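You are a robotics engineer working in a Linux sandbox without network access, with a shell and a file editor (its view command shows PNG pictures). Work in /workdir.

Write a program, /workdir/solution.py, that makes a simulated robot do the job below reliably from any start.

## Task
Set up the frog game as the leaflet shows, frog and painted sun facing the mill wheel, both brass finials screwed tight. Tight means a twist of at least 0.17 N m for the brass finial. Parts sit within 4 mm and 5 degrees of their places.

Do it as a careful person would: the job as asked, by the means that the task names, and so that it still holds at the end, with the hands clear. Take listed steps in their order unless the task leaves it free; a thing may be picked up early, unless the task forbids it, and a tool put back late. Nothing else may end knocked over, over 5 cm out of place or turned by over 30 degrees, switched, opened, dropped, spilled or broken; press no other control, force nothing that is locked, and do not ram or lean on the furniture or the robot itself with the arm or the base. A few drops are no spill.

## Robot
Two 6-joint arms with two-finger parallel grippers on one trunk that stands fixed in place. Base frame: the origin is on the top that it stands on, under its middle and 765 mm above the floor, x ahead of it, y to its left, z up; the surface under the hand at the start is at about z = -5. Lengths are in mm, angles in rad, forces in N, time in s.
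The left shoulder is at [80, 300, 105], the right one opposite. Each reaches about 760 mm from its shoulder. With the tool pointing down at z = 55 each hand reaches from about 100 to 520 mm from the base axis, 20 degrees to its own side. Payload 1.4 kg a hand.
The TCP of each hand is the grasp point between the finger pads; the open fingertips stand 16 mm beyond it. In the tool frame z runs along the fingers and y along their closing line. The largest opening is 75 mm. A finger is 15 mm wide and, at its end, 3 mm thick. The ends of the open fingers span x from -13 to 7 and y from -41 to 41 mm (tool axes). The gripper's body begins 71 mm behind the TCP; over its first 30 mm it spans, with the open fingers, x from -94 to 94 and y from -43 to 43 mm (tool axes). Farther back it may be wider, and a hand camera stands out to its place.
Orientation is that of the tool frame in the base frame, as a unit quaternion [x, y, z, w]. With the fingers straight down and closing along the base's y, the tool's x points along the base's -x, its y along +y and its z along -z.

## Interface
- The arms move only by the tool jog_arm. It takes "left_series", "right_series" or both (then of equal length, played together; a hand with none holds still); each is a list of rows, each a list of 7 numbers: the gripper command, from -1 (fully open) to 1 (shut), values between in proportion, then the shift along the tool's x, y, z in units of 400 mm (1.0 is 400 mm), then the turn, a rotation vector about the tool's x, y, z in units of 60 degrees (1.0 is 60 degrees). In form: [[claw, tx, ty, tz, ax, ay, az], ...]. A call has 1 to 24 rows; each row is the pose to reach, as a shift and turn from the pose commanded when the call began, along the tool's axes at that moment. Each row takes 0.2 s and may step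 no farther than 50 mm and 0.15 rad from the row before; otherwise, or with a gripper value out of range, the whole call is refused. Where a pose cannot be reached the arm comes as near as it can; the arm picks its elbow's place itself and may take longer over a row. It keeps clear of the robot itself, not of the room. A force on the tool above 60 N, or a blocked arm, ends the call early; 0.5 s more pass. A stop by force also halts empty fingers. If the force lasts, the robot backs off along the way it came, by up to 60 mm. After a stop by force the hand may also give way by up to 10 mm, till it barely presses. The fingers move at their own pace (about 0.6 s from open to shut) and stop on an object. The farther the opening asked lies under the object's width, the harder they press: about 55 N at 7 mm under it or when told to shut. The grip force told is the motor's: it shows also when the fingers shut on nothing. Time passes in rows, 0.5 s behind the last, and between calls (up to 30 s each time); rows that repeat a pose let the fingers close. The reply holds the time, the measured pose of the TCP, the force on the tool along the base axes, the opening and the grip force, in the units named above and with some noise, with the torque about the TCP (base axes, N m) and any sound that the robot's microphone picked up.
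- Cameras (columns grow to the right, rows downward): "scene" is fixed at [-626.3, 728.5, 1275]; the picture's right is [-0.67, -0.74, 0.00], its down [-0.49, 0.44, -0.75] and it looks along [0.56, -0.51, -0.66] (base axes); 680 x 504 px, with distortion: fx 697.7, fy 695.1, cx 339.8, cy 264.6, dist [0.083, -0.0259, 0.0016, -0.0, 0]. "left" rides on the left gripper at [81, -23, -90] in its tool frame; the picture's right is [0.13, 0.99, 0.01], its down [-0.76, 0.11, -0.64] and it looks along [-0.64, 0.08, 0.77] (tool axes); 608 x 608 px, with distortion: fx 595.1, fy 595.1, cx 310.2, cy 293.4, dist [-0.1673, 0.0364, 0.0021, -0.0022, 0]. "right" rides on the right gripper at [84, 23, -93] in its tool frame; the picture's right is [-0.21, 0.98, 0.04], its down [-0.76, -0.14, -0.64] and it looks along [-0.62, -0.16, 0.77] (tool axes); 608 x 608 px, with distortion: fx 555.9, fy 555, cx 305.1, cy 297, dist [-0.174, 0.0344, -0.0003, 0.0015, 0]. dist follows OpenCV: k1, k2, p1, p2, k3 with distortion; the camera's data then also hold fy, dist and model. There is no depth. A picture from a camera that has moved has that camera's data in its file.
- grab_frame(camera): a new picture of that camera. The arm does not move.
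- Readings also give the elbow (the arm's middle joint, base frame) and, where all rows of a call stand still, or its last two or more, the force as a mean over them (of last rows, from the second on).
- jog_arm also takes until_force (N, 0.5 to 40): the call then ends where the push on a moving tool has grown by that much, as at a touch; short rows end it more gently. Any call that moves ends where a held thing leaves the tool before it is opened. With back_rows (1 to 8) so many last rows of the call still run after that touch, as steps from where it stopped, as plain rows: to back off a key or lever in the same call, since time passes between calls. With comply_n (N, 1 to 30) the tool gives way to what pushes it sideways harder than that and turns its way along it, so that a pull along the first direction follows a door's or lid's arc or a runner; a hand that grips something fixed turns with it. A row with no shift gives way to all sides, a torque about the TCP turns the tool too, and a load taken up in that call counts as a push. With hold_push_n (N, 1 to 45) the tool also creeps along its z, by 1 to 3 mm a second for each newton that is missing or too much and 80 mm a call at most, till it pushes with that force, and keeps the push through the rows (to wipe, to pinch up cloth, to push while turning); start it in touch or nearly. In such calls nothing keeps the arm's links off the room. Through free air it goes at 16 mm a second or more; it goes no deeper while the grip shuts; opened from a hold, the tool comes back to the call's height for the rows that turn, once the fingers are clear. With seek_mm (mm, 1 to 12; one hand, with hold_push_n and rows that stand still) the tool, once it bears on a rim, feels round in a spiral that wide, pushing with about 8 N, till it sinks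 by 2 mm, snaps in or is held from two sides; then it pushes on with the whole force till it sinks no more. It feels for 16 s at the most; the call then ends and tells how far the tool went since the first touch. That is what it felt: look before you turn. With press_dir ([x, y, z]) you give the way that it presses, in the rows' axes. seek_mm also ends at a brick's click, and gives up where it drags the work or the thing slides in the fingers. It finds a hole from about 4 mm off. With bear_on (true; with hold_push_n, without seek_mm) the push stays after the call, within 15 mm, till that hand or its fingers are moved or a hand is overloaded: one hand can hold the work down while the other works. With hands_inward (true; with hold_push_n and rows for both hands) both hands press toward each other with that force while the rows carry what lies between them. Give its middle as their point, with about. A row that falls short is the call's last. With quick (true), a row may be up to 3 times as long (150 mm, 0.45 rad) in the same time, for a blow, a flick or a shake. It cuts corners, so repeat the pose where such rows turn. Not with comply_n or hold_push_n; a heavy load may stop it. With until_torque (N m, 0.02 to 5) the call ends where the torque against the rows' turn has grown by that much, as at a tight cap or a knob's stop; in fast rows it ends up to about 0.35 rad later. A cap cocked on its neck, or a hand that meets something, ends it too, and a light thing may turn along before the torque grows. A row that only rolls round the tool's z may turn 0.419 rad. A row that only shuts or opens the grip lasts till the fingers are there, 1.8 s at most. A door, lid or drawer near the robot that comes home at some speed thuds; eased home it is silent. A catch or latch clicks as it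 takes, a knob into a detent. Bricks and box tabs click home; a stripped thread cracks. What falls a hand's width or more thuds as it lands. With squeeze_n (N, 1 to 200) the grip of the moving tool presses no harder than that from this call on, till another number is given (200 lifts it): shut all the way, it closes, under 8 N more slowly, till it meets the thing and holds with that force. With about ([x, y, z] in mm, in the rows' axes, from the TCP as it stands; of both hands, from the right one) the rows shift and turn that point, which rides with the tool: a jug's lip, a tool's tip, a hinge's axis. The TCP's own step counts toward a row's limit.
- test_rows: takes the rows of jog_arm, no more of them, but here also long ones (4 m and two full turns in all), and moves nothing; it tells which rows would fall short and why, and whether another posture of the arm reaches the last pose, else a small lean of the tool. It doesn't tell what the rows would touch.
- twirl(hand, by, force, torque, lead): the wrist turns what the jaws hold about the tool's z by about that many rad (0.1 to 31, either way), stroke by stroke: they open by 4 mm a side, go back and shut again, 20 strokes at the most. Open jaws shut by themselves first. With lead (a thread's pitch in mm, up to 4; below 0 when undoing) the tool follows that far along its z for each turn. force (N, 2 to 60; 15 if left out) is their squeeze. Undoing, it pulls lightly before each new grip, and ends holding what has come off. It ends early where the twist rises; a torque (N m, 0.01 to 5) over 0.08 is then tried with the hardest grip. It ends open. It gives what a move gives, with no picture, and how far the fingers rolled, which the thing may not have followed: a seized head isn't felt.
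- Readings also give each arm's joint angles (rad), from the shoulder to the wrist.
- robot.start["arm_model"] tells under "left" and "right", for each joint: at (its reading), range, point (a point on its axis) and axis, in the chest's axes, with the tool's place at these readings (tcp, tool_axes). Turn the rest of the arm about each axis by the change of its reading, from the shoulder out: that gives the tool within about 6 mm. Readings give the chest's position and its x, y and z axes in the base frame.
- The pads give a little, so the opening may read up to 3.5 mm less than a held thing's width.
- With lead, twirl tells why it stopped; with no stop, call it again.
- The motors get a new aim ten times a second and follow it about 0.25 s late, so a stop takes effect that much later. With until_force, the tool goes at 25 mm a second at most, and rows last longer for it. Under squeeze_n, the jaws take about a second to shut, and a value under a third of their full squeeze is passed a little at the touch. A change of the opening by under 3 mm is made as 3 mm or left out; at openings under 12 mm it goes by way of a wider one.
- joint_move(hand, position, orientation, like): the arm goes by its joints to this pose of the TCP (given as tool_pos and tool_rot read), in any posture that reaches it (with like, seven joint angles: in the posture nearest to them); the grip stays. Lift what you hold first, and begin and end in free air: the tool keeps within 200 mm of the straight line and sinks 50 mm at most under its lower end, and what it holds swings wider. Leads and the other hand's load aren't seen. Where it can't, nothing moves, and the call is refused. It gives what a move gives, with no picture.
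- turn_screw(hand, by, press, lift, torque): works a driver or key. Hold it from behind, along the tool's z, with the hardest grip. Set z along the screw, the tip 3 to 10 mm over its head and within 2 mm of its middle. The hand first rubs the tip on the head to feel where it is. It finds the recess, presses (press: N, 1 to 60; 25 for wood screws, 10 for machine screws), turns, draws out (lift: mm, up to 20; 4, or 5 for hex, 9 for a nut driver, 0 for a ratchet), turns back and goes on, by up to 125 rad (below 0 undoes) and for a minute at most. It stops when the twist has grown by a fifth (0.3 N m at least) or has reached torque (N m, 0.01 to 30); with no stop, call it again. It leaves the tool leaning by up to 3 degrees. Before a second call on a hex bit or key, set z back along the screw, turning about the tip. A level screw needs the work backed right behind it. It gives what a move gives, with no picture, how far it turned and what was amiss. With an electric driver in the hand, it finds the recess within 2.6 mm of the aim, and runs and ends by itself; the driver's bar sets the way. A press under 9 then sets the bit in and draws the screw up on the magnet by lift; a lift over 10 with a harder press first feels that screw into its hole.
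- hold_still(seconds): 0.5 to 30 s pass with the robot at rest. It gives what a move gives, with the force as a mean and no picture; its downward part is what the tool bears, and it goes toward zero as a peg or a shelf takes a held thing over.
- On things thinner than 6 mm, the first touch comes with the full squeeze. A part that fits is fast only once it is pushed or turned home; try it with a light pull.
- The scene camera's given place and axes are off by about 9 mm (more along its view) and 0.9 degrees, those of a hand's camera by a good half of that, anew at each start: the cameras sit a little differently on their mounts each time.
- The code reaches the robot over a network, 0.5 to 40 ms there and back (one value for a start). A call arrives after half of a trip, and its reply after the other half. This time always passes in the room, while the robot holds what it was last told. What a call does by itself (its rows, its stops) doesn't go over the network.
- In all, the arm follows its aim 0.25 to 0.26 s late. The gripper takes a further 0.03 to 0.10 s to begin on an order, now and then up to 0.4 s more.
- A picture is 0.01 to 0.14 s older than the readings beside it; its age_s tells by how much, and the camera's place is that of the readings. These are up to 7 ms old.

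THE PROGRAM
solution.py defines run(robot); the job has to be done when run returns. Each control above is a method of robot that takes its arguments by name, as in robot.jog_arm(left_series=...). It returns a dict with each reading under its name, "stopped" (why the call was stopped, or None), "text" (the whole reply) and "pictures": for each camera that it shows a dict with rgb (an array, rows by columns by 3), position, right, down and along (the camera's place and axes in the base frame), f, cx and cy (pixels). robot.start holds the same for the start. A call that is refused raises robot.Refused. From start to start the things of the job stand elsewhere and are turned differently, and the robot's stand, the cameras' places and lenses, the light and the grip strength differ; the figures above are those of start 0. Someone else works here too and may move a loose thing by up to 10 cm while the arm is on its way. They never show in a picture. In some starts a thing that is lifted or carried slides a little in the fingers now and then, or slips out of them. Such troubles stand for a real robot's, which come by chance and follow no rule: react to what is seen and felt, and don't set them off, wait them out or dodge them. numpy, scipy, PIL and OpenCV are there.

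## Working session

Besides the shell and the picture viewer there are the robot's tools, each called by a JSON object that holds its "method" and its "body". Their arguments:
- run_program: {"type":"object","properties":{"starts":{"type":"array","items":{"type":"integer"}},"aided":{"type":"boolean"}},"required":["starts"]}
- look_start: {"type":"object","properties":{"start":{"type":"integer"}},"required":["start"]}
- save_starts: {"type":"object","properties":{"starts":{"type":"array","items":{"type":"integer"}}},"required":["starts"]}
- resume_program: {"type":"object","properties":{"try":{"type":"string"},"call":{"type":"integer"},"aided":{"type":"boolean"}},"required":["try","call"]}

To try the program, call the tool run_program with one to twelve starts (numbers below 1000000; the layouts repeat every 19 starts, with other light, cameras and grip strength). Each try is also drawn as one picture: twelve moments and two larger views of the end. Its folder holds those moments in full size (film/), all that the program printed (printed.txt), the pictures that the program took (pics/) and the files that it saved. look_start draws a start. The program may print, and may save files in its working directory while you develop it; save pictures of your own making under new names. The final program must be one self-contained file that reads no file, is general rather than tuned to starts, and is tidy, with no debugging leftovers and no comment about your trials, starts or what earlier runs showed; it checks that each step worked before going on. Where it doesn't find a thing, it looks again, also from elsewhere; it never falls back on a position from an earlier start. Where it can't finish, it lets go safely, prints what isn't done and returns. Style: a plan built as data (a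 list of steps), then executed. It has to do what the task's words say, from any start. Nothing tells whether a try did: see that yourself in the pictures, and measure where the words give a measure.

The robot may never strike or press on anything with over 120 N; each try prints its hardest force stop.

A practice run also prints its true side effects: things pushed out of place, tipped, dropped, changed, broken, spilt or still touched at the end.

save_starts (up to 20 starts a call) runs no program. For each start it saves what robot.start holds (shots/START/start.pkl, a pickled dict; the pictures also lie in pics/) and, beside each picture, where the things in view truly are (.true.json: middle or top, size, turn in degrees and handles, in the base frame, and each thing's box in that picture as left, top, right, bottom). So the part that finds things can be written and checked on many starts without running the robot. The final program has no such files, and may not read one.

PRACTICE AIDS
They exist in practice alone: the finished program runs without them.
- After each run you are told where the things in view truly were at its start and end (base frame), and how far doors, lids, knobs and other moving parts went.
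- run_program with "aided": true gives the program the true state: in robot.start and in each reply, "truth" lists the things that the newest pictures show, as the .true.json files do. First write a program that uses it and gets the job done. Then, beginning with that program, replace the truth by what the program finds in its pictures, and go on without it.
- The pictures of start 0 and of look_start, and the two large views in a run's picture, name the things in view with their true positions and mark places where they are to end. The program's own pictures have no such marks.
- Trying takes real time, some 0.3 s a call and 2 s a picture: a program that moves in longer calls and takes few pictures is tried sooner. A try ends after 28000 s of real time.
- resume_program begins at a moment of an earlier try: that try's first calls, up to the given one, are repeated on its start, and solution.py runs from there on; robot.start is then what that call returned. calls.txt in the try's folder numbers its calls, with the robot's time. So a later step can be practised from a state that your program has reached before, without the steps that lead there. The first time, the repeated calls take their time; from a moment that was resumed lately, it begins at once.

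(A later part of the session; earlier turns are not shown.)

```bash
cd /workdir; cat src/e_room.py
```

```text
# ---------------------------------------------------------------- keeping clear

OFF_LIMITS = [[(-60, -55, -20), (55, 55, 900)], [(475, 175, -20), (900, 900, 230)], [(560, 90, -20), (900, 900, 230)],
              [(300, 345, -20), (900, 900, 600)], [(370, 290, -20), (900, 900, 600)], [(30, -410, -20), (130, -190, 8)]]
UNSEEN_TABLE = [[(-100, -900, -20), (900, -400, 90)], [(200, -400, -20), (900, 230, 90)],
                [(170, -200, -20), (900, 220, 155)], [(510, -900, -20), (900, 900, 290)]]
UNSEEN_ROUND_CABINET = [[(-600, -650, -60), (400, 650, 23)], [(-280, 110, -60), (120, 430, 98)],
                        [(130, -480, -60), (400, 60, 233)]]
BEHIND_CABINET = [[(150, 150, -60), (400, 450, 15)]]
APPROACH, TILE = 36.0, 40.0
DIRECT_LIMIT, STOP_COST = 3.0, 1.5
FOLDED = np.array([-0.65, 1.8, 1.4])
LOOKING = np.array([tool_rot(*angles) for angles in itertools.product(
    np.arange(-180, 180, 15) * DEG, np.arange(0, 71, 14) * DEG, np.arange(-110, 111, 22) * DEG)])


@dataclass(eq=False)
class Thing:
    kind: Kind
    pose: np.ndarray
    seat: np.ndarray = None

    @property
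    def middle(self):
        return apply(self.pose, self.kind.solid.middle)

    @property
    def rests(self):
        """The ways in which it can lie, each as near to its present pose as its symmetry allows."""
        return np.array([max((rest @ twin for twin in self.kind.twins), key=lambda r: r[2, :3] @ self.pose[2, :3])
                         for rest in self.kind.rests[:self.kind.stable]])


@dataclass
class Pick:
    """A way to take a grip: the fingers come askew, so that the thing turns as they shut, and with room to spare."""
    skew: np.ndarray
    spare: int
    cost: float


@dataclass
class Move:
    """A grip on a thing, and the pose to bring it to: the goal of this number, or a stop if there is none."""
    grip: np.ndarray
    width: int
    pick: Pick
    pose: np.ndarray
    goal: int
    cost: float


PICKS = [Pick(np.eye(4), 12, 0), Pick(np.eye(4), 7, 0.5)] + sorted(
    (Pick(about(PAD * Z, turn([x, 0, z], 10 * DEG)), 14 + 3 * (abs(x) + abs(z)), 1.2 * (x * x + z * z) ** 0.6)
     for x in range(-2, 3) for z in range(-2, 3) if 0 < abs(x) + abs(z) < 4), key=lambda pick: pick.cost)


def box_distance(points, bounds):
    out = np.maximum(bounds[0] - points, points - bounds[1])
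    return np.linalg.norm(out.clip(0), axis=-1) + out.max(-1).clip(None, 0)


def arm_balls(arm, joints, width, laden):
    """Centres and radii of balls that fill the hand with its load, and then the arm's links."""
    shoulder, elbow, pitch, wrist, tool = arm.links(joints)
    camera = arm.mount[:3, 3]
    balls = [gripper_balls(width), [(*camera, 21)], [(*(u * camera + (1 - u) * np.array([-10, 0, -110])), 16)
                                                   for u in (0.3, 0.65)]]
    if laden and arm.load:
        balls.append(np.c_[apply(arm.held, arm.load.kind.balls[:, :3]), arm.load.kind.balls[:, 3]])
    chain = [(tool, np.vstack(balls)), (pitch, [(0, 0, 0, 42), (0, 0, 40, 40)]),
             (elbow, [(-60, 0, z, 40) for z in range(0, 241, 48)]),
             (shoulder, [(0, 0, z, 48) for z in range(104, 265, 53)])]
    centres = [np.asarray(b)[:, :3] @ np.swapaxes(f[..., :3, :3], -1, -2) + f[..., None, :3, 3] for f, b in chain]
    return np.concatenate(centres, -2).astype(np.float32), np.concatenate([np.asarray(b)[:, 3] for _, b in chain])


class Room:
    """What is known to stand on the table.  `haunts` are the places where a missing thing may stand."""

    FAR = 40.0

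    def __init__(self, arms):
        self.arms = arms
        self.things, self.haunts = [], []
        self.keep_out(np.eye(4), UNSEEN_TABLE)
        self.table = 0.0
        self.random = np.random.default_rng(0)

    def keep_out(self, pose, boxes):
        """Sets the zones that the arms stay out of, beside those that are always off limits."""
        self.zones = [(np.eye(4), np.array(b)) for b in OFF_LIMITS] + [(pose, np.array(b)) for b in boxes]

    def of(self, name):
        return [t for t in self.things if t.kind.name == name]

    def screens(self, point, skip=()):
        """The things that may hide something at a point."""
        return [(t.kind.solid, t.pose, 0.7) for t in self.things
                if t not in skip and np.linalg.norm(t.middle - point) < 60 + 2.5 * t.kind.solid.radius]

    def level(self, points):
        """The height of whatever bears a thing that lies at each of the points."""
        points = np.asarray(points)
        height = np.full(points.shape[:-1], self.table)
        for thing in self.things:
            if thing.kind.name in BEARERS:
                over = (np.abs(apply(inv(thing.pose), points)[..., :2]) < thing.kind.bounds[0, 1, :2]).all(-1)
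                height = np.where(over, np.maximum(height, thing.pose[2, 3]), height)
        return height

    def by_board(self, point):
        """Whether a point is on the board or close beside it."""
        return any(box_distance(apply(inv(board.pose), point), board.kind.bounds[0]) < 55 for board in self.of("board"))

    def jammed(self, thing):
        """Whether a thing is a fork that stands crosswise in a holder of the board."""
        return thing.kind.name == "fork" and any(
            np.linalg.norm(pose[:3, 3] - FORK_HOLDERS, axis=1).min() < 16 and pose[2, 2] > 0.95 and abs(pose[0, 0]) < 0.7
            for pose in (inv(board.pose) @ thing.pose for board in self.of("board")))

    def bare(self, eye, points):
        """Whether the points show from an eye past the big things."""
        return ~np.any([t.kind.solid.hides(apply(inv(t.pose), points), apply(inv(t.pose), eye))
                        for t in self.things if np.ptp(t.kind.solid.corners[:, 2]) > 60 < t.kind.solid.radius], 0)

    def spots(self, centre=(0, 0), radius=np.inf, step=TILE):
        """A grid of places on the table, within the right arm's reach, where a part could lie."""
        cabinet = self.of("cabinet")[0].pose
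        grid = block(np.arange(-420, 200, step), np.arange(-540, 500, step), [0])
        spots = apply(cabinet, grid[box_distance(grid, np.array(BEHIND_CABINET[0])) > 20])
        far = np.linalg.norm(spots[:, :2] - self.arms[0].base[:2], axis=1)
        spots = spots[(far > 110) & (far < 660) & (spots[:, 0] > -60) & (np.hypot(*(spots[:, :2] - centre[:2]).T) < radius)]
        return np.c_[spots[:, :2], self.level(spots)]

    def boxes(self, skip=()):
        held = [arm.load for arm in self.arms]
        return [(t.pose, b) for t in self.things + self.haunts if t not in [*skip, *held] for b in t.kind.bounds]

    def distance(self, points, radii, boxes):
        """How far balls stay from the boxes, up to FAR."""
        flat, reach = points.reshape(-1, 3), np.broadcast_to(radii, points.shape[:-1]).ravel()
        apart = np.full(len(flat), self.FAR, np.float32)
        low, high = flat.T - (reach + self.FAR), flat.T + (reach + self.FAR)
        least, most = low.min(1), high.max(1)
        for pose, bounds in boxes:
            corners = apply(pose, block(*bounds.T))
            a, b = corners.min(0), corners.max(0)
            if (a < most).all() and (b > least).all():
                near = np.flatnonzero(low[2] < b[2])
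                for k in (0, 1):
                    near = near[(low[k, near] < b[k]) & (high[k, near] > a[k])]
                apart[near] = np.minimum(apart[near], box_distance(apply(inv(pose), flat[near]), bounds) - reach[near])
        return apart.reshape(points.shape[:-1])

    def clearance(self, arm, joints, width=None, skip=()):
        """The least distance of the arm from everything else, for each row of joints.

        With a width, it is that of the empty hand opened so far, with the other arm out of the way.
        """
        joints = np.reshape(joints, (-1, 6))
        if not 0 < len(joints) <= 1000:
            return np.concatenate([[]] + [self.clearance(arm, joints[k:k + 1000], width, skip) for k in range(0, len(joints), 1000)])
        points, radii = arm_balls(arm, joints, round(width or arm.width), width is None)
        bulk = radii > 15
        apart = np.minimum(self.distance(points, radii, self.boxes(skip)), points[..., 2] - radii - self.table)
        apart[:, radii > 0] = apart[:, radii > 0].clip(None, self.distance(points[:, radii > 0], radii[radii > 0], self.zones))
        apart -= 4 * bulk
        hand = slice(0, len(radii) - 12)
        column = np.hypot(*(points[:, hand, :2] - arm.base[:2]).T).T - 62
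        apart[:, hand] = np.minimum(apart[:, hand], np.maximum(column, points[:, hand, 2] - 160) - radii[hand])
        least = apart.min(1)
        front = np.flatnonzero(bulk[hand])[-3:]
        own = np.linalg.norm(points[:, front, None] - points[:, None, -8:], axis=-1) - radii[front, None] - radii[-8:]
        least = np.minimum(least, own.min((1, 2)) + 10)
        for other in self.arms:
            if other is not arm and width is None:
                centres, sizes = arm_balls(other, other.joints, round(other.width), True)
                centres, sizes = np.vstack([centres, other.base]), np.r_[sizes, 70]
                near = (np.linalg.norm(centres[:, None] - points[:, 0], axis=-1) < 420).any(0)
                between_arms = cdist(points[near].reshape(-1, 3), centres) - sizes
                least[near] = np.minimum(least[near], (between_arms.min(1).reshape(-1, len(radii)) - radii).min(1) - 45)
        return least

    def route(self, arm, goal, margin, dead_ends):
        """Rows of joints from the present one to `goal`, with room to spare and round the dead ends, or None."""
        start = arm.joints
        ends = self.clearance(arm, [start, goal])
        end_points = arm.forward(np.array([start, goal]))[:, :3, 3]

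        def free(a, b):
            way = np.linspace(a, b, int(effort(a, b) / 0.035) + 2)
            from_ends = np.linalg.norm(arm.forward(way)[:, None, :3, 3] - end_points, axis=-1)
            needed = np.minimum(margin, (np.minimum(ends, margin) - 1.5 + 0.15 * from_ends).min(1))
            return all(effort(way, end).min() > 0.25 for end in dead_ends) and (self.clearance(arm, way) >= needed).all()

        def raised(joints):
            lifts = [arm.solve(shift(0, 0, up) @ arm.forward(joints)) for up in (40, 90)]
            fold = FOLDED - joints[1:4]
            bends = [(-0.15, 0, 0), (-0.35, 0, 0), (-0.3, -0.2, 0), (-0.6, 0, 0), (-0.4, 0.3, -0.3), fold / 2, fold]
            return [q for q, room in lifts if room > 0.02] + [
                np.clip(joints + [0, *bend, 0, 0], *(arm.range.T + arm.offset + [[0.03], [-0.03]])) for bend in bends]

        if free(start, goal):
            return [start, goal]
        around = (start + goal) / 2 + self.random.normal(size=(150, 6)) * [0.4, 0.35, 0.35, 0.4, 0.3, 0.5] - [0, 0.3, 0, 0, 0, 0]
        around = around[arm.solve(arm.forward(around))[1] > 0.05]
        nodes = np.vstack([raised(start), raised(goal), around])
        nodes = np.vstack([start, nodes[self.clearance(arm, nodes) > margin][:60], goal])
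        lengths, checked = effort(nodes[:, None], nodes) + 0.15, {}
        lengths[0, -1] = np.inf
        for _ in range(500):
            total, before = dijkstra(lengths, indices=0, return_predecessors=True)
            if not np.isfinite(total[-1]):
                break
            path = [len(nodes) - 1]
            while path[0]:
                path.insert(0, before[path[0]])
            for leg in zip(path, path[1:]):
                if leg not in checked:
                    checked[leg] = free(*nodes[list(leg)])
                if not checked[leg]:
                    lengths[leg] = np.inf
                    break
            else:
                return list(nodes[path])
        return None

    def in_sight(self, arm, eyes, point, skip=()):
        """For each eye, how much of what lies at a point is left in view by things and the other arm."""
        other, = (a for a in self.arms if a is not arm)
        spots = point + 8 * np.vstack([np.eye(3), -np.eye(3)[:2]])
        if other.load:
            outline = apply(other.load.pose, other.load.kind.balls[:, :3])
            far = np.linalg.norm((outline - point) * [1, 1, 2], axis=1)
            spots = self.random.permutation(outline[far < far.min() + 35])[:16]
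        lines = spots[:, None] + np.linspace(0.25, 1, 18)[:, None, None, None] ** 2 * (eyes - spots[:, None])
        centres, sizes = arm_balls(other, other.joints, round(other.width), False)
        apart = (cdist(lines.reshape(-1, 3), centres) - sizes).min(1).reshape(lines.shape[:-1])
        return (np.minimum(apart, self.distance(lines, 0.0, self.boxes(skip))).min(0) > 1).mean(0)

    def vantages(self, arm, point, distance, skip=(), steep=0.5):
        """Joints from which the hand's camera sees `point` just beyond the fingertips, the sides
        from which it then looks, and the share that is hidden."""
        rots = LOOKING.copy()
        sight = arm.mount[:3, 3] + distance * unit(np.array([0, 0, 50]) - arm.mount[:3, 3])
        rots[:, :3, 3] = point - rots[:, :3, :3] @ sight
        joints, room = arm.solve(rots)
        eyes = (rots @ arm.mount)[:, :3, 3]
        good = np.flatnonzero((room > 0.08) & (joints[:, 1] > -0.5) & (unit(eyes - point)[:, 2] > steep))
        good = good[::len(good) // 150 + 1]
        good = good[self.clearance(arm, joints[good]) > 22]
        hidden = 1 - self.in_sight(arm, eyes[good], point, skip) if len(good) else np.zeros(0)
        return joints[good], unit(eyes[good] - point), hidden

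    # ------------------------------------------------------------ grips

    def hand_costs(self, arm, thing, tools, opening, wanted):
        """The cost of bringing the hand through several poses (the first axis); infinite where it can't be done."""
        costs, opening = np.full(wanted.shape, np.inf), np.broadcast_to(opening, wanted.shape)[wanted]
        joints, room = arm.solve(np.array(tools)[:, wanted])
        room = room.min(0)
        own = np.where(room > 0.04, 0.06 / room.clip(0.02), np.inf)
        for width, stage in itertools.product(np.unique(opening), joints):
            left = np.isfinite(own) & (opening == width)
            clear = self.clearance(arm, stage[left], min(width, OPEN_WIDTH), [thing])
            own[left] += np.where(clear > -2, 0.7 / (1 + clear.clip(0)) ** 1.3 - 1.5 * clear.clip(None, 0), np.inf)
        costs[wanted] = own
        return costs

    def grip_costs(self, arm, thing, poses, above, wanted=True, pick=PICKS[0]):
        """The cost of each grip on a thing at each of some poses.

        The hand must be able to come and go along its fingers, and to hold the thing at the poses `above` that one.
        """
        kind, poses = thing.kind, np.reshape(poses, (-1, 1, 4, 4))
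        tools = poses @ kind.grips @ pick.skew
        stages = [tools @ shift(0, 0, -back) for back in (0, APPROACH / 2, APPROACH)]
        stages += [shift(0, 0, a) @ tools if np.isscalar(a) else poses @ a @ kind.grips for a in above]
        return self.hand_costs(arm, thing, stages, kind.widths + pick.spare, wanted & (tools[..., 2, 2] < -0.1))

    def pick_costs(self, arm, thing, shunned):
        """The cost of each grip on a thing where it lies, and the best way to take that grip."""
        kind, costs = thing.kind, []
        for pick in PICKS:
            wanted = np.min(costs, 0) > pick.cost + 0.3 if costs else True
            costs.append(self.grip_costs(arm, thing, thing.pose, [kind.rise], wanted, pick)[0] + pick.cost)
            for k in np.flatnonzero(np.isfinite(costs[-1])):
                if not kind.admits(kind.grips[k] @ pick.skew, min(kind.widths[k] + pick.spare, OPEN_WIDTH) - 3):
                    costs[-1][k] = np.inf
        unlucky = sum(2 * np.exp(-(np.linalg.norm(rotvec(inv(tool) @ thing.pose @ kind.grips), axis=1) / 0.3) ** 2)
                      for tool in shunned)
        return np.min(costs, 0) + kind.costs + unlucky, np.argmin(costs, 0)

    def free_spots(self, arm, thing):
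        """A few places in easy reach where a thing can be set down for a new grip."""
        cabinet, radius = self.of("cabinet")[0].pose, thing.kind.solid.radius
        spots = self.spots(step=20.0)
        spots = spots[(np.abs(apply(inv(cabinet), spots)[:, 1]) < 400) & (spots[:, 0] > 40) & (spots[:, 2] < self.table + 30)]
        flat = np.ptp(self.level(spots[:, None] + lathe((radius, 0), sides=12)), axis=1) < 1
        upright = [(pose, b) for pose, b in self.boxes([thing]) if apply(pose, block(*b.T))[:, 2].max() > self.table + 12]
        clear = self.distance(spots + 10 * Z, radius, self.zones + upright)
        costs = np.abs(np.linalg.norm(spots[:, :2] - arm.base[:2], axis=1) - 290) / 5 - clear.clip(None, 30)
        chosen = []
        for k in np.argsort(costs):
            if clear[k] > 3 and flat[k] and all(np.linalg.norm(spots[k] - s) > 90 for s in chosen):
                chosen.append(spots[k])
        return chosen

    def stops(self, arm, thing, rests, count):
        """Poses in which a thing could rest at a few free places."""
        return np.reshape([shift(spot) @ turn(Z, yaw * DEG) @ rest for spot in self.free_spots(arm, thing)[:count]
                           for yaw in range(0, 360, 20) for rest in rests], (-1, 4, 4))

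    def way_down(self, arm):
        """A pose of the tool that sets its load down at a free place, or None."""
        tools = self.stops(arm, arm.load, arm.load.rests, 3) @ inv(arm.held)
        stages = [tools, tools @ shift(0, 0, -APPROACH), shift(0, 0, arm.load.kind.rise) @ tools]
        costs = self.hand_costs(arm, arm.load, stages, round(arm.width) + 12, tools[:, 2, 2] < -0.1)
        return tools[costs.argmin()] if np.isfinite(costs).any() else None

    def next_move(self, arm, thing, goals, above, shunned=()):
        """The grip to take now, and the pose to bring the thing to: a goal, or a stop for a new grip."""
        kind = thing.kind
        now, picks = self.pick_costs(arm, thing, shunned)
        if not np.isfinite(now).any():
            raise Trouble(f"the {kind.name} can't be gripped where it is")
        last = self.grip_costs(arm, thing, goals, above) + 4 * np.abs(goals[:, 2, 1:2])
        poses, total = goals, now + last
        upright_or_same = thing.rests[list({0, np.argmax(thing.rests[:, 2, :3] @ thing.pose[2, :3])})]
        for limit, count, rests in ((DIRECT_LIMIT, 4, upright_or_same), (4 * DIRECT_LIMIT, 2, thing.rests)):
            if total.min() > limit and kind.small:
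                stops = self.stops(arm, thing, rests, count)
                costs = self.grip_costs(arm, thing, stops, [20])
                onward = STOP_COST + (costs + last.min(0) + kind.costs).min(1)
                for _ in range(2):
                    by_grip = (costs + onward[:, None]).min(0, initial=np.inf)
                    onward = np.minimum(onward, STOP_COST + (costs + by_grip + kind.costs).min(1))
                poses = np.concatenate([poses, stops])
                total = np.vstack([total, now + costs + onward[:, None]])
        if not np.isfinite(total.min()):
            raise Trouble(f"no grip brings the {kind.name} to its place")
        pose, grip = np.unravel_index(total.argmin(), total.shape)
        return Move(kind.grips[grip], kind.widths[grip], PICKS[picks[grip]], poses[pose],
                    pose if pose < len(goals) else None, total.min())


def effort(a, b):
    return np.linalg.norm((a - b) * [1, 1, 0.8, 0.6, 0.5, 0.4], axis=-1)


def stretch(joints):
    """How near the elbow is to straight, where the readings are least true."""
    return (1.05 - joints[..., 2]).clip(0)
```

```bash
cd /workdir; cat src/i_job.py; cat dev.py ex13.py
```

```text
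# ---------------------------------------------------------------- carrying it out

ATTEMPTS, REVIEWS = 10, 2


class Worker(Fitter):
    """Carries out steps, checks them and tries again where they fail."""

    def loose(self, name):
        """A part of a kind that is not yet in its place."""
        things = [thing for thing in self.room.of(name) if thing.seat is None]
        if not things:
            return self.seek(name, [*self.room.of("board"), self.cabinet][0].middle)
        return min(things, key=lambda t: np.linalg.norm(t.middle - self.right.base) - 10 * self.room.level(t.middle))

    def sight(self, thing, seat, views):
        """Fits a part to the views, starting from a seat."""
        thing.pose = goal = self.cabinet.pose @ seat
        fit = find_solid(views, thing.kind.solid, goal, 4, spread(1.0, 1.0), self.room.screens(thing.middle, [thing]))
        thing.pose = fit.pose
        trace(' sits', thing.kind.name, ''.join(v.arm.name[0] for v in views), fit.weight, int(fit.shown), in_place(thing, goal), (inv(goal) @ fit.pose)[:3, 3], rotvec(inv(goal) @ fit.pose) / DEG)
        keep_fit(views, thing.kind.name, fit)
        return fit

    def sits(self, thing, seat):
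        """Whether the cameras, as they stand, show a part in a seat."""
        views = [view for view in map(self.picture, self.arms) if self.anchor(view)]
        return self.sight(thing, seat, views).weight > 0.45 and in_place(thing, self.cabinet.pose @ seat)

    def put_aside(self, thing):
        """Moves a part away from the board, onto the bare table."""
        self.examine(thing)
        stops = [stop for stop in self.room.stops(self.right, thing, thing.rests, 4) if not self.room.by_board(stop[:3, 3])]
        if stops:
            move = self.room.next_move(self.right, thing, np.array(stops), [thing.kind.rise])
            self.take(thing, move)
            self.set_down(move.pose @ move.grip)

    def attempt(self, step, thing, shunned):
        """Takes a part one move nearer to its seat.  Gives whether it is seen to sit there."""
        arm, kind = self.right, thing.kind
        self.examine(thing)
        if step.way is SCREW and gap(thing.pose, self.cabinet.pose @ step.seat)[0] < 1.5 * STUD:
            self.screw_down(thing, step.seat)
            self.examine(thing)
            return in_place(thing, self.cabinet.pose @ step.seat)
        if in_place(thing, self.cabinet.pose @ step.seat):
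            return True
        for wheel in self.room.of("wheel"):
            if self.room.jammed(thing) and self.room.by_board(wheel.middle):
                self.put_aside(wheel)  # It would roll off the shaken board.
        seats = [step.seat @ twin for twin in kind.twins]
        goals = np.array([self.cabinet.pose @ seat @ goal for goal in step.way.goals for seat in seats])
        move = self.room.next_move(arm, thing, goals, step.way.above or [kind.rise], shunned)
        trace(' move', move.goal, move.cost, move.pick.cost)
        shunned.append(thing.pose @ move.grip)
        self.take(thing, move)
        shunned.pop()
        if move.goal is None:
            self.set_down(move.pose @ move.grip)
            return False
        mark(self, 'held')
        self.fit(step.way, seats[move.goal % len(seats)])
        return step.way is not SCREW and self.sits(thing, step.seat)

    def fit(self, way, seat):
        """Fits the held part, beginning anew where that is cut short while the hand still holds it."""
        for tries_left in reversed(range(4 if self.right.load.kind.small else 7)):
            try:
                return way.method(self, seat)
            except Trouble as trouble:
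                trace('AGAIN', trouble)
                if isinstance(trouble, Lost) or not (self.right.load and tries_left):
                    raise
                self.stand_by(self.left)

    def free_hand(self):
        """Puts down what the hand still holds: at a free place, or else where it was taken from."""
        arm = self.right
        if arm.load:
            self.stand_by(self.left)
            tool = self.room.way_down(arm) if arm.load.kind.small else None
            self.set_down(self.taken_from @ inv(arm.held) if tool is None else tool)

    def miss_part(self, thing, seat):
        """Strikes a lost part from the room, and notes where it may stand: where it last stood, or in its seat."""
        stood = self.taken_from if thing is self.right.load else thing.pose
        self.room.things.remove(thing)
        self.room.haunts = [Thing(thing.kind, pose) for pose in (stood, self.cabinet.pose @ seat)]
        if thing is self.right.load:
            with contextlib.suppress(Trouble):
                self.let_go(OPEN_WIDTH / 2)

    def carry_out(self, step):
        thing, missing, shunned, why = None, None, [], "it does not go in"
        for _ in range(ATTEMPTS):
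            try:
                self.free_hand()
                if missing:
                    found = self.seek(missing.kind.name, missing.middle)
                    thing, missing = found if missing is thing else thing, None
                thing = thing or self.loose(step.part)
                if self.attempt(step, thing, shunned):
                    thing.seat, thing.pose = step.seat, self.cabinet.pose @ step.seat
                    return
            except Lost as lost:
                trace('LOST', lost)
                missing, why = lost.thing, lost
                self.miss_part(missing, step.seat)
            except Trouble as trouble:
                trace('TROUBLE', trouble)
                why = trouble
        raise Trouble(why)

    def review(self, plan):
        """Looks the game over from several sides.  Gives the steps whose parts are seen to have left their seats."""
        views, undone = [], []
        self.stand_by(self.left)
        for _ in range(4):
            views.append(self.watch(self.right, 30 * Z, 380, views, 0.45))
            self.anchor(views[-1])
        for step in plan:
            thing, = (thing for thing in self.room.things if thing.seat is step.seat)
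            fit, goal = self.sight(thing, step.seat, views), self.cabinet.pose @ step.seat
            if fit.shown > 150 and (fit.score < 0.25 or fit.score > 0.6 and not in_place(thing, goal)):
                thing.seat = None
                undone.append(step)
            thing.pose = goal
        return undone

    def park(self):
        for action in (self.free_hand, lambda: self.stand_by(self.left), lambda: self.stand_by(self.right)):
            with contextlib.suppress(Trouble):
                action()


def run(robot):
    worker, to_do = Worker(robot), list(PLAN)
    try:
        worker.calibrate()
        worker.take_stock()
        for _ in range(REVIEWS):
            while to_do:
                worker.carry_out(to_do[0])
                to_do.pop(0)
            to_do = worker.review(PLAN)
            if not to_do:
                break
    except Exception as trouble:
        print(f"Stopped: {trouble}.")
    worker.park()
    print("Not done: " + "; ".join(step.words for step in to_do) if to_do else "The frog game is set up.")

import pickle, time, sys, traceback
np.set_printoptions(precision=2, suppress=True, linewidth=200)
def undump(name):
    out,kw=pickle.load(open(name,'rb')); V=[]
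    for d in out:
        v=View.__new__(View); v.__dict__.update(d); v.cache={}; v.arm=None; v.screens=[]; V.append(v)
    return V,kw
SEATS=[(s.part,s.seat) for s in PLAN]
LOG=sys.stdout; SPY=None; META=None
def trace(*a):
    def f(x):
        if isinstance(x,(float,np.floating)): return '%.2f'%x
        if isinstance(x,tuple): return '('+' '.join(map(f,x))+')'
        if isinstance(x,np.ndarray) and x.ndim==1: return '['+' '.join('%.1f'%y for y in x)+']'
        return str(x)
    LOG.write(('%d '%SPY.n if SPY else '')+' '.join(map(f,a))+'\n'); LOG.flush()
def slim(v):
    d={k:x for k,x in v.__dict__.items() if k not in('cache','arm','screens','rgb')}; d['hand']=v.arm.name; d['tools']=[s[1] for s in v.screens]; d['widths']=[a.width for a in (W_[0].arms if W_ else []) if a is not v.arm]; return d
def keep(*a):
    if META: pickle.dump(a,META); META.flush()
def keep_view(v): v.n=SPY.n if SPY else 0; keep('view',v.n,slim(v))
def keep_fit(views,name,fit): keep('fit',SPY.n if SPY else 0,[slim(v) for v in views],name,fit.pose,fit.slips,fit.score,[(t.kind.name,t.pose) for t in W_[0].room.things] if W_ else [])
ARMKEYS=('held','burden','droop','offset','sag','play','stand','mount','told_mount','finger_mount','lash','claw','commanded')
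W_=[]
def save_state(w,name):
    pickle.dump(dict(arms={a.name:{k:getattr(a,k) for k in ARMKEYS} for a in w.arms},things=[(t.kind.name,t.pose,t.seat) for t in w.room.things],zones=w.room.zones,table=w.room.table,home=w.taken_from,
      loads={a.name:(w.room.things.index(a.load),a.held) for a in w.arms if a.load}),open(name,'wb'))
def mark(w,tag):
    if SPY: save_state(w,'s%d.pkl'%SPY.n); trace('##',tag)
def load_state(w,name):
    s=pickle.load(open(name,'rb'))
    for a in w.arms: a.__dict__.update(s['arms'][a.name]); a.motors=None; a.note(w.robot.start)
    w.room.things=[Thing(KINDS[n],p,None if q is None else [x.seat for x in PLAN if x.part==n and np.allclose(x.seat,q)][0]) for n,p,q in s['things']]; w.room.zones=s['zones']; w.room.table=s['table']; w.cabinet=w.room.of('cabinet')[0]; w.taken_from=s.get('home')
    for a in w.arms:
        if a.name in s['loads']: i,h=s['loads'][a.name]; a.load,a.held=w.room.things[i],h
class Spy:
    def __init__(s,robot): s.robot=robot; s.start=robot.start; s.Refused=robot.Refused; s.n=0
    def __getattr__(s,name):
        def call(**k):
            r=getattr(s.robot,name)(**k); s.n+=1
            odd=[l[:200] for l in r['text'].split('\n') if 'reach' in l or l.strip() and not l.startswith(('left','right','time_s','chest','truth','picture','Picture'))] if name!='grab_frame' else []
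            if odd or r['stopped']: trace('!',str(r['stopped'])[:90],odd if not r['stopped'] else odd[1:])
            if name=='grab_frame' and 'truth' in r: keep('truth',s.n,[{k:t.get(k) for k in('name','centre','yaw','tilt','foot_top_z')} for t in r['truth']])
            return r
        return call
def run(robot):
    global LOG,SPY,META
    robot=SPY=Spy(robot); LOG=open('log.txt','w'); META=open('meta.pkl','wb')
    try: main(robot)
    except Exception: trace(traceback.format_exc()); print(traceback.format_exc()[-100:])
def resumed(robot,name):
    robot.start['pictures']=pickle.load(open('/workdir/shots/0/start.pkl','rb'))['pictures']
    w=Worker(robot); load_state(w,'/workdir/runs/'+name); W_.append(w)
    n=name.split('/s')[-1][:-4]; SPY.n=int(n) if n.isdigit() else 0
    return w
def fresh(robot):
    w=Worker(robot); W_.append(w); w.calibrate(); w.take_stock(); return w
def steps(w,which,go_on=False):
    for k in which:
        mark(w,'step %d %s'%(k,PLAN[k].part))
        try: w.carry_out(PLAN[k])
        except Trouble as e:
            trace('FAILED',k,e); print('FAILED',k,e)
            if not go_on: break
    else:
        if k==12:
            mark(w,'review'); u=[s.words for s in w.review(PLAN)]; trace('REVIEW',u); print('review',u)
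    mark(w,'end'); w.park()
def main(robot):
    steps(fresh(robot),range(13))
```

```bash
cd /workdir; cat src/h_fit.py
```

```text
# ---------------------------------------------------------------- handling the parts

KNOB, KNOB_WIDTH, THREAD_PITCH = 21.0, 25, 1.4
FENCE_CORNER, FENCE_TAB = 132.3 * X, -12.0 * Z


def in_place(thing, goal):
    """Whether a thing fills the shape that it would have at a goal, a little more closely than the task asks."""
    solid, off = thing.kind.solid, inv(goal) @ thing.pose
    moved = apply(off, solid.middle) - solid.middle
    return (np.linalg.norm(goal[:3, :3] @ moved * [1, 1, 1.4]) < 3.4
            and solid.distance(apply(off, solid.corners) - moved).max() < 0.6 + 2.5 * DEG * solid.radius)


def leaning(angle, height):
    """The panel over its seat, with its top leaning toward the sun's side."""
    return shift(0, 0, height) @ turn(X, -angle)


def rearing(angle, height, back=2.0):
    """A fence over its seat, with its tall end raised."""
    return shift(-back, 0, height) @ about(FENCE_CORNER, turn(Y, -angle))


class Fitter(Scout):
    """Takes parts with the right hand and fits them while the left hand watches.

    Seats, and the poses that a held part is steered through, are in the cabinet's frame.
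    """

    taken_from = None

    # ------------------------------------------------------------ taking and leaving

    def take(self, thing, move):
        arm, kind = self.right, thing.kind
        grip = move.grip @ move.pick.skew
        arm.set_width(move.width + move.pick.spare)
        self.travel_to(arm, thing.pose @ grip @ shift(0, 0, -APPROACH))
        arm.settle(thing.pose @ grip @ shift(0, 0, -APPROACH), PAD * Z, 1.0, 2)
        view = self.picture(arm)
        fit = fit_solid([view], kind.solid, thing.pose, spread_about(grip, spread(1.0, 0.6)),
                        self.room.screens(thing.middle, [thing]), (12, 8, 5, 3, 2, 2), 0.1)
        trace(' take', kind.name, move.width, fit.score, fit.shown, (inv(thing.pose @ grip) @ fit.pose @ grip)[:3, 3])
        keep_fit([view], kind.name, fit)
        if fit.score < 0.3 and fit.shown > 30:
            raise Trouble(f"the {kind.name} has moved")
        thing.pose = fit.pose
        arm.glide([thing.pose @ grip], 9.0, 2)
        off = apply(inv(thing.pose @ grip) @ arm.tool, PAD * Z) - PAD * Z
        if np.linalg.norm(off) < 5:
            arm.grip(0, squeeze_n=200)
        trace('  shut', arm.width, off)
        if not -4.9 < arm.width - move.width < 3.1:
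            self.let_go(move.width + move.pick.spare)
            raise Trouble(f"the fingers missed the {kind.name}")
        arm.load, arm.held, self.taken_from = thing, shift(-off[0], 0, -off[2]) @ inv(move.grip), thing.pose
        gripped = arm.tool
        if not (self.rock_out() if self.room.jammed(thing) else self.lift()):
            arm.glide([gripped], 5.0)
            self.let_go(move.width + move.pick.spare)
            raise Trouble(f"the {kind.name} is stuck")

    def unwedge(self):
        """Frees a panel that is jammed in one slot of the rack because its other end stands beside the other slot.

        That end, the lower one, is raised over its slot and swung into line, as far as the arm reaches.
        """
        arm, panel = self.right, self.right.load.pose
        side, tool = np.sign(panel[2, 0]), arm.tool
        slot = apply(panel, (70 * side, 0, 10))
        askew = sum(np.arctan(np.tan(heading(rack.pose) - heading(panel))) for rack in self.room.of("rack"))
        raised = shift(3 * Z) @ about(slot, turn(panel[:3, 1], side * 12 * DEG)) @ tool
        tools = [raised, about(slot, turn(Z, np.clip(askew, -8 * DEG, 8 * DEG))) @ raised]
        if arm.solve(shift(0, 0, arm.load.kind.rise) @ tools)[1].min() > 0:
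            arm.glide(tools, 4.0, 2, 1.0 * Z)
            trace('  unwedged', askew / DEG, arm.tool[:3, 3] - tools[1][:3, 3], rotvec(arm.tool @ inv(tools[1])) / DEG)

    def rock_out(self):
        """Rocks a jammed fork in its holder, pulling against the board's weight.  Gives whether it came free."""
        arm, fork = self.right, self.right.load.pose
        rocking = np.array([about(apply(fork, -7 * Z), turn(fork[:3, 0], angle * DEG)) @ arm.tool
                            for angle in (10, -10, 10, -10, 10, -10, 0)])
        for height in np.arange(0, 60, 2).clip(None, 28):
            arm.glide(shift(0, 0, height) @ rocking, 24.0, 2, 1.5 * Z)
            trace('  rock', height, arm.tool[2, 3] - rocking[-1, 2, 3] - height, arm.width)
            if height >= 24 and arm.tool[2, 3] > rocking[-1, 2, 3] + height - 0.5:
                return True
        return False

    def lift(self):
        """Raises the held part, twisting it to and fro and pulling harder where it sticks.  Gives whether it came free."""
        arm, kind = self.right, self.right.load.kind
        if kind.name == "panel" and 1 * DEG < abs(arm.load.pose[2, 0]) < 5 * DEG:
            self.unwedge()
        top, middle = shift(0, 0, kind.rise) @ arm.tool, arm.load.middle
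        twists = [about(middle, turn(Z, angle * DEG)) @ top for angle in (4, -4, 3, -3, 1.5)]
        for pull in (0, 0.5, 1.5, 3, 4.5, 7):
            arm.glide([tool for tool in twists if pull and arm.solve(tool)[1] > -0.05] + [top], 8.0, 2, pull * Z)
            trace('  lift', pull, arm.tool[:3, 3] - top[:3, 3])
            if arm.tool[2, 3] > top[2, 3] - 7:
                arm.burden = pull
                arm.weigh()
                trace('  weight', arm.burden, arm.width)
                return True
        return False

    def let_go(self, width):
        """Opens the fingers and draws them back."""
        arm = self.right
        arm.load = None
        arm.relax()
        arm.grip(width, squeeze_n=200)
        back = arm.tool @ shift(0, 0, -APPROACH)
        axis = unit(np.cross(back[:3, 3] - arm.base, Z))
        arm.glide([about(back[:3, 3], turn(axis, arm.least_turn(back, back[:3, 3], axis))) @ back])

    def set_down(self, tool):
        arm = self.right
        self.travel_to(arm, shift(0, 0, arm.load.kind.rise) @ tool)
        arm.settle(shift(0, 0, arm.load.kind.rise) @ tool, PAD * Z, 1.5, 2)
        arm.glide([shift(0, 0, -3) @ tool], 4.0, 2, -arm.burden * Z)
        trace('  set down', arm.tool[:3, 3] - tool[:3, 3])
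        self.let_go(arm.width + 12)

    # ------------------------------------------------------------ steering a held part

    def holding(self, pose):
        """The pose of the tool that holds the part at a pose."""
        return self.cabinet.pose @ pose @ inv(self.right.held)

    def miss(self, pose, point):
        """How far a point of the held part is from where a pose puts it."""
        return apply(inv(self.cabinet.pose) @ self.right.tool @ self.right.held, point) - apply(pose, point)

    def locate_load(self, views, spans, mark=None):
        """Corrects the pose of the held part to where the views show it against the cabinet.

        It is sought in ever wider spans till it fits well.  Gives the fit's weight.
        """
        arm, thing = self.right, self.right.load
        wobbles = [0.1 if self.anchor(view, mark) else 1.5 if view.arm is arm else 6.0 for view in views]
        best = Fit(thing.pose, 0.0, 0.0)
        for span in spans:
            swings = np.arange(-int(span / 1.5), int(span / 1.5) + 1) * 3 / thing.kind.solid.radius
            axes, give = ([Y], (0.15, 0.5, 0.15)) if span < 6 else ([X, Y, Z], (0.3, 0.5, 0.3))
            poses = [arm.tool @ about(PAD * Z, turn(axis, swing)) @ arm.held for swing in swings for axis in axes]
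            doubt = spread_about(inv(arm.held) @ shift(PAD * Z), min(span, 6) * spread(0.5, give))
            fit = find_solid(views, thing.kind.solid, poses, span, doubt, self.room.screens(thing.middle, [thing]), wobbles)
            trace('   locate', span, wobbles, fit.score, int(fit.shown), fit.pose[:3, 3] - thing.pose[:3, 3], rotvec(inv(arm.tool) @ fit.pose @ inv(arm.held)) / DEG, np.abs(fit.slips).max(initial=0))
            keep_fit(views, thing.kind.name, fit)
            if fit.weight > best.weight + 0.08:
                best = fit
            if best.weight > 0.6:
                break
        if best.weight > 0.35:
            thing.pose, arm.held = best.pose, inv(arm.tool) @ best.pose
        return best.weight

    def approach(self, pose, tip, mark=None):
        """Brings the held part to a pose and finds it there from three sides; the left hand stays to watch."""
        arm, held, point = self.right, self.right.held, apply(pose, tip) * [0.9, 0.9, 0.6]
        self.travel_to(arm, self.holding(pose))
        views, best_place = [self.watch(self.left, point, 260)], self.left.joints
        views.append(self.watch(self.left, point, 260, views))
        if self.move_cabinet(views, 6):
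            raise Trouble("the cabinet has moved")
        if self.locate_load(views + [self.picture(arm)], (3, 8, 15), mark) < 0.4:
            raise Trouble(f"the {arm.load.kind.name} is not to be seen in the fingers")
        if np.greater(gap(inv(held), inv(arm.held)), (8, 5 * DEG)).any():
            raise Trouble(f"the {arm.load.kind.name} has slid in the fingers")
        self.travel(self.left, best_place)
        arm.glide([self.holding(pose)], 5.0)

    def hover(self, pose, tip, mark=None):
        """Holds the part still at a pose, with its tip true to half a millimetre."""
        arm = self.right
        arm.glide([self.holding(pose)], 5.0)
        for _ in range(5):
            arm.settle(self.holding(pose), apply(arm.held, tip), 0.7, 3)
            self.locate_load([self.picture(a) for a in self.arms], (1, 8), mark)
            trace('  hover', self.miss(pose, tip), rotvec(arm.tool @ inv(self.holding(pose))) / DEG)
            if np.linalg.norm(self.miss(pose, tip) * [1, 1, 0.2]) < 0.6:
                break

    def dip(self, mouth, tip, depth):
        """Lowers the hovering part till its tip would be `depth` below the mouth of its seat."""
        arm = self.right
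        for height in (3, 1, -2, -depth):
            aim = self.holding(shift(0, 0, height) @ mouth)
            arm.glide([aim], 2.0)
            arm.trim(aim, apply(arm.held, tip), np.full(3, 0.5 * (height > 0)))
        trace('  dip', self.miss(mouth, tip))

    def enter(self, mouth, tip, mark=None, sunk=3.0, before=0):
        """Gets the tip of the held part into its seat; at the pose `mouth` the tip is level with the seat's rim."""
        self.approach(shift(-before, 0, 10) @ mouth, tip, mark)
        for _ in range(2):
            self.hover(shift(0, 0, 6) @ mouth, tip, mark)
            self.dip(mouth, tip, 6)
            for size in (0.6, 1.0, 0):
                if self.miss(mouth, tip)[2] < -sunk:
                    return
                self.right.shake(self.holding(shift(0, 0, -6) @ mouth), size)
                trace('  shaken', self.miss(mouth, tip))
            self.right.glide([self.holding(shift(0, 0, 10) @ mouth)], 5.0)
        raise Trouble(f"the {self.right.load.kind.name} finds no way into its seat")

    def lower(self, seat):
        """Takes the entered part down till it stops, wiggling and pushing it where it binds."""
        arm, stuck = self.right, 0
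        height = self.miss(seat, np.zeros(3))[2]
        while stuck < (4 if height > 1 else 1):
            aim = self.holding(shift(0, 0, max(height - 7, -4)) @ seat)
            if stuck or height < 4:
                arm.shake(aim, 1.0, -(1 + 2 * stuck) * Z)
            else:
                arm.glide([aim], 4.0)
            now = self.miss(seat, np.zeros(3))[2]
            height, stuck = now, stuck + 1 if now > height - 2 else 0
        trace('  lowered', stuck, self.miss(seat, np.zeros(3)), rotvec(arm.tool @ inv(self.holding(seat))) / DEG)
        self.let_go(arm.width + 12)

    # ------------------------------------------------------------ the ways in which parts go in

    def plug(self, seat):
        """Sets a part's peg, pins or axle straight down into its seat."""
        arm, depth = self.right, self.right.load.kind.depth
        joints, room = arm.solve(self.holding(seat))
        if room < 0 or self.room.clearance(arm, joints, arm.width + 6, [arm.load]) < -4:
            raise Trouble(f"the {arm.load.kind.name} sits too far askew in the fingers")
        self.enter(shift(0, 0, depth) @ seat, -depth * seat[2, :3])
        self.lower(seat)

    def post_at(self, seat):
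        return min(self.room.of("post"), key=lambda post: gap(post.pose, self.cabinet.pose @ seat)[0])

    def slide_fence(self, seat):
        """Sets the tall end's corner into the post's groove, levels the fence on the way down, and plugs its tab."""
        arm = self.right
        corner = apply(self.cabinet.pose @ seat @ rearing(0, 110), FENCE_CORNER)
        angle = max(6 * DEG, arm.least_turn(self.holding(seat @ rearing(0, 110)), corner, -self.cabinet.pose[:3, 1]))
        self.enter(seat @ rearing(angle, POST_HEIGHT), FENCE_CORNER, self.post_at(seat), before=12)
        for share, height in ((1, 80), (0.7, 60), (0.3, 40), (0, 22)):
            arm.glide([self.holding(seat @ rearing(share * angle, height, -2))], 5.0)
            trace('  slide', angle / DEG, self.miss(seat @ rearing(share * angle, height, 0), FENCE_CORNER))
        self.enter(seat @ shift(-FENCE_TAB), FENCE_TAB)
        self.lower(seat)

    def slide_panel(self, seat):
        """Rests the leaning panel in the mouths of both grooves, since the hand can't hold it upright so high."""
        arm, ends = self.right, mirrored(115 * X + 3 * Y, X)
        over = self.cabinet.pose @ seat @ leaning(0, 112)
        lean = max(16 * DEG, arm.least_turn(over @ inv(arm.held), over[:3, 3], -over[:3, 0]))
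        self.approach(shift(-18 * X) @ seat @ leaning(lean, 112), np.zeros(3))
        for aside in (0, 1, -1, 2, -2):
            self.hover(seat @ shift(aside * X) @ leaning(lean, 108), np.zeros(3))
            self.dip(seat @ shift(aside * X) @ leaning(lean, 102), np.zeros(3), 10)
            arm.shake(self.holding(seat @ leaning(lean, 92)))
            trace('  ends', lean / DEG, *self.miss(seat, ends))
            if self.miss(seat, ends)[:, 2].max() < POST_HEIGHT - 2.5:
                mark(self, 'mouths')
                return self.erect_panel(seat, lean)
            arm.glide([self.holding(seat @ leaning(lean, 112))], 5.0)
        raise Trouble("the panel finds no way into the grooves")

    def erect_panel(self, seat, lean):
        """Stands the leaning panel up between the loosened fingers, and lets it down the grooves in a light grip."""
        arm, along = self.right, (self.cabinet.pose @ seat)[:3, 0]
        rising = [(angle, np.interp(angle, (12, 40), (93, 96))) for angle in np.linspace(lean / DEG, 12, 8)]
        sinking = [(8, 90), (2, 84), (-4, 78), (-4, 70), (-2, 50), (-2, -3)]
        arm.load, arm.burden = None, 0.0
        arm.glide([self.holding(seat @ leaning(lean, rising[0][1]))])
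        arm.held = arm.held @ shift(0, 0, max(0, apply(inv(arm.held), PAD * Z)[2] - PANEL_GRIP - 2))
        tools = [self.holding(seat @ leaning(angle * DEG, height)) for angle, height in rising + sinking]
        twisted = max(arm.least_turn(tool, apply(tool, PAD * Z), -along) for tool in tools)
        tools = [about(apply(tool, PAD * Z), turn(along, -twisted * min(1, k / 7))) @ tool for k, tool in enumerate(tools)]
        arm.grip(12 + 17 * np.sin(twisted))
        arm.glide(tools[:8], 5.0, 2)
        arm.grip(0, squeeze_n=4)
        trace('  erect', twisted / DEG, arm.width, arm.tool[:3, 3] - tools[7][:3, 3])
        if arm.width > 3:
            arm.glide(tools[8:], 7.0)
        trace('  slid', arm.width, arm.tool[:3, 3] - tools[-1][:3, 3])
        self.let_go(36)

    def strokes(self, knob):
        """Poses of the tool against a finial's knob at a point, clockwise over the widest angle in easy reach."""
        arm, best = self.right, []
        yaws = np.arctan2(*(knob - arm.base)[1::-1]) + np.arange(72, -73, -4) * DEG
        for pitch in np.arange(44, 70, 4) * DEG:
            tools = np.array([tool_rot(yaw, pitch) @ shift(0, 0, -PAD) for yaw in yaws])
            joints, room = arm.solve(shift(knob) @ tools)
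            free = (room > 0.06) & (joints[:, 2] > min(0.85, joints[:, 2].max() - 0.28))
            free[free] = self.room.clearance(arm, joints[free], KNOB_WIDTH + 10, self.room.of("finial")) > 3
            runs = [[k for k, _ in run] for clear, run in itertools.groupby(enumerate(free), lambda f: f[1]) if clear]
            best = max([best] + [tools[run][max(0, len(run) - 31) // 2:][:31] for run in runs], key=len)
        if len(best) < 6:
            raise Trouble("the hand has no room to turn the finial")
        return best

    def lag(self):
        """How far the right hand is held back from turning clockwise."""
        return -rotvec(self.right.commanded @ inv(self.right.read))[2]

    def set_on_stud(self, seat):
        self.enter(seat @ shift(0, 0, STUD), np.zeros(3), self.post_at(seat), 1.0)
        self.let_go(KNOB_WIDTH + 12)

    def screw_down(self, finial, seat):
        """Turns a finial down its stud, stroke by stroke, till it withstands a firm twist."""
        arm, lowest = self.right, apply(self.cabinet.pose @ seat, KNOB * Z)
        finial.pose = shift(*lowest[:2], finial.pose[2, 3])
        stroke = self.strokes(apply(finial.pose, KNOB * Z))
        tools, asides, place = finial.pose @ shift(KNOB * Z) @ stroke, np.zeros(2), len(stroke) // 2
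        arm.set_width(KNOB_WIDTH + 14)
        self.travel_to(arm, tools[place] @ shift(0, 0, -APPROACH))
        arm.glide([tools[place]], 9.0)
        try:
            for count in range(10 * 90 // len(stroke)):
                arm.glide(tools[place::-1], 44.0, 1)
                arm.grip(0, squeeze_n=18)
                asides[0] += 0.6 * self.side_pull(tools[0])
                arm.glide(shift(-3 * Z) @ tools, 32.0, 1)
                asides[1] += 0.6 * self.side_pull(tools[-1])
                trace('  stroke', len(tools), arm.width, self.lag() / DEG, apply(arm.tool, PAD * Z) - lowest, asides)
                if (count % 4 == 3 or self.lag() > 0.9 * DEG) and self.tighten(tools):
                    return
                arm.grip(KNOB_WIDTH + 10)
                finial.pose[2, 3] = max(finial.pose[2, 3] - THREAD_PITCH * len(stroke) / 90, lowest[2] - KNOB)
                tools = finial.pose @ shift(KNOB * Z) @ stroke @ [shift(y * Y) for y in np.linspace(*asides, len(stroke))]
                place = np.argmin([gap(arm.tool, tool)[1] for tool in tools])
            raise Trouble("the finial does not go tight")
        finally:
            self.let_go(KNOB_WIDTH + 12)

    def side_pull(self, aim):
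        """How far the gripped finial has drawn the hand from its aim, along the closing line."""
        arm = self.right
        off = apply(arm.tool, PAD * Z) - apply(aim, PAD * Z)
        if abs(arm.width - KNOB_WIDTH) > 4 or np.linalg.norm(off[:2]) > 10:
            trace('  off', arm.width, off)
            raise Trouble("the fingers are off the finial")
        return off @ arm.tool[:3, 1]

    def tighten(self, tools):
        """Twists the finial in the hardest grip.  Gives whether it held the hand back by well over the twist asked for."""
        arm, middle = self.right, len(tools) // 2
        arm.grip(KNOB_WIDTH + 10)
        arm.glide(tools[:middle - 3:-1], 44.0)
        arm.shake(tools[middle - 2])
        arm.grip(0, squeeze_n=200)
        for angle in range(3, 28, 2):
            arm.glide([about(apply(tools[0], PAD * Z), turn(Z, -angle * DEG)) @ tools[middle - 2]], 5.0, 1)
            trace('  tighten', angle, self.lag() / DEG, arm.torque)
            if self.lag() > 2.2 * DEG or (angle > 4 and self.lag() < 0.9 * DEG):
                break
        return self.lag() > 2.2 * DEG


# ---------------------------------------------------------------- the plan

@dataclass
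class Way:
    """How a part goes in: the Fitter's method, the poses against its seat of which the hand must reach one
    with a firm grip, and those against that one which it must reach as well."""
    method: object
    goals: tuple = (np.eye(4),)
    above: tuple = ()


@dataclass
class Step:
    words: str
    part: str
    seat: np.ndarray
    way: Way


PLUG, SCREW = Way(Fitter.plug), Way(Fitter.set_on_stud)
BETWEEN_POSTS = Way(Fitter.slide_panel, [leaning(a * DEG, 92) for a in range(18, 52, 3)], [20])
DOWN_THE_POST = Way(Fitter.slide_fence, above=[24, rearing(24 * DEG, 110)])
PLAN = [
    Step("the frog, facing the mill wheel", "frog", shift(0, 0, 0), PLUG),
    Step("the right mill fork", "fork", shift(-85, -27, 0), PLUG),
    Step("the left mill fork", "fork", shift(-85, 27, 0), PLUG),
    Step("the mill wheel", "wheel", shift(-85, 0, 25), PLUG),
    Step("the right bridge", "bridge", shift(-85, -80, 0) @ turn(Z, 90 * DEG), PLUG),
    Step("the left bridge", "bridge", shift(-85, 80, 0) @ turn(Z, 90 * DEG), PLUG),
    Step("the right post", "post", shift(110, -125, 0), PLUG),
    Step("the left post", "post", shift(110, 125, 0), PLUG),
    Step("the panel, its sun facing the mill wheel", "panel", shift(110, 0, 0) @ turn(Z, 90 * DEG), BETWEEN_POSTS),
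    Step("the right fence", "fence", shift(-30, -125, 0), DOWN_THE_POST),
    Step("the left fence", "fence", shift(-30, 125, 0), DOWN_THE_POST),
    Step("the right finial, screwed tight", "finial", shift(110, -125, POST_HEIGHT), SCREW),
    Step("the left finial, screwed tight", "finial", shift(110, 125, POST_HEIGHT), SCREW),
]
```

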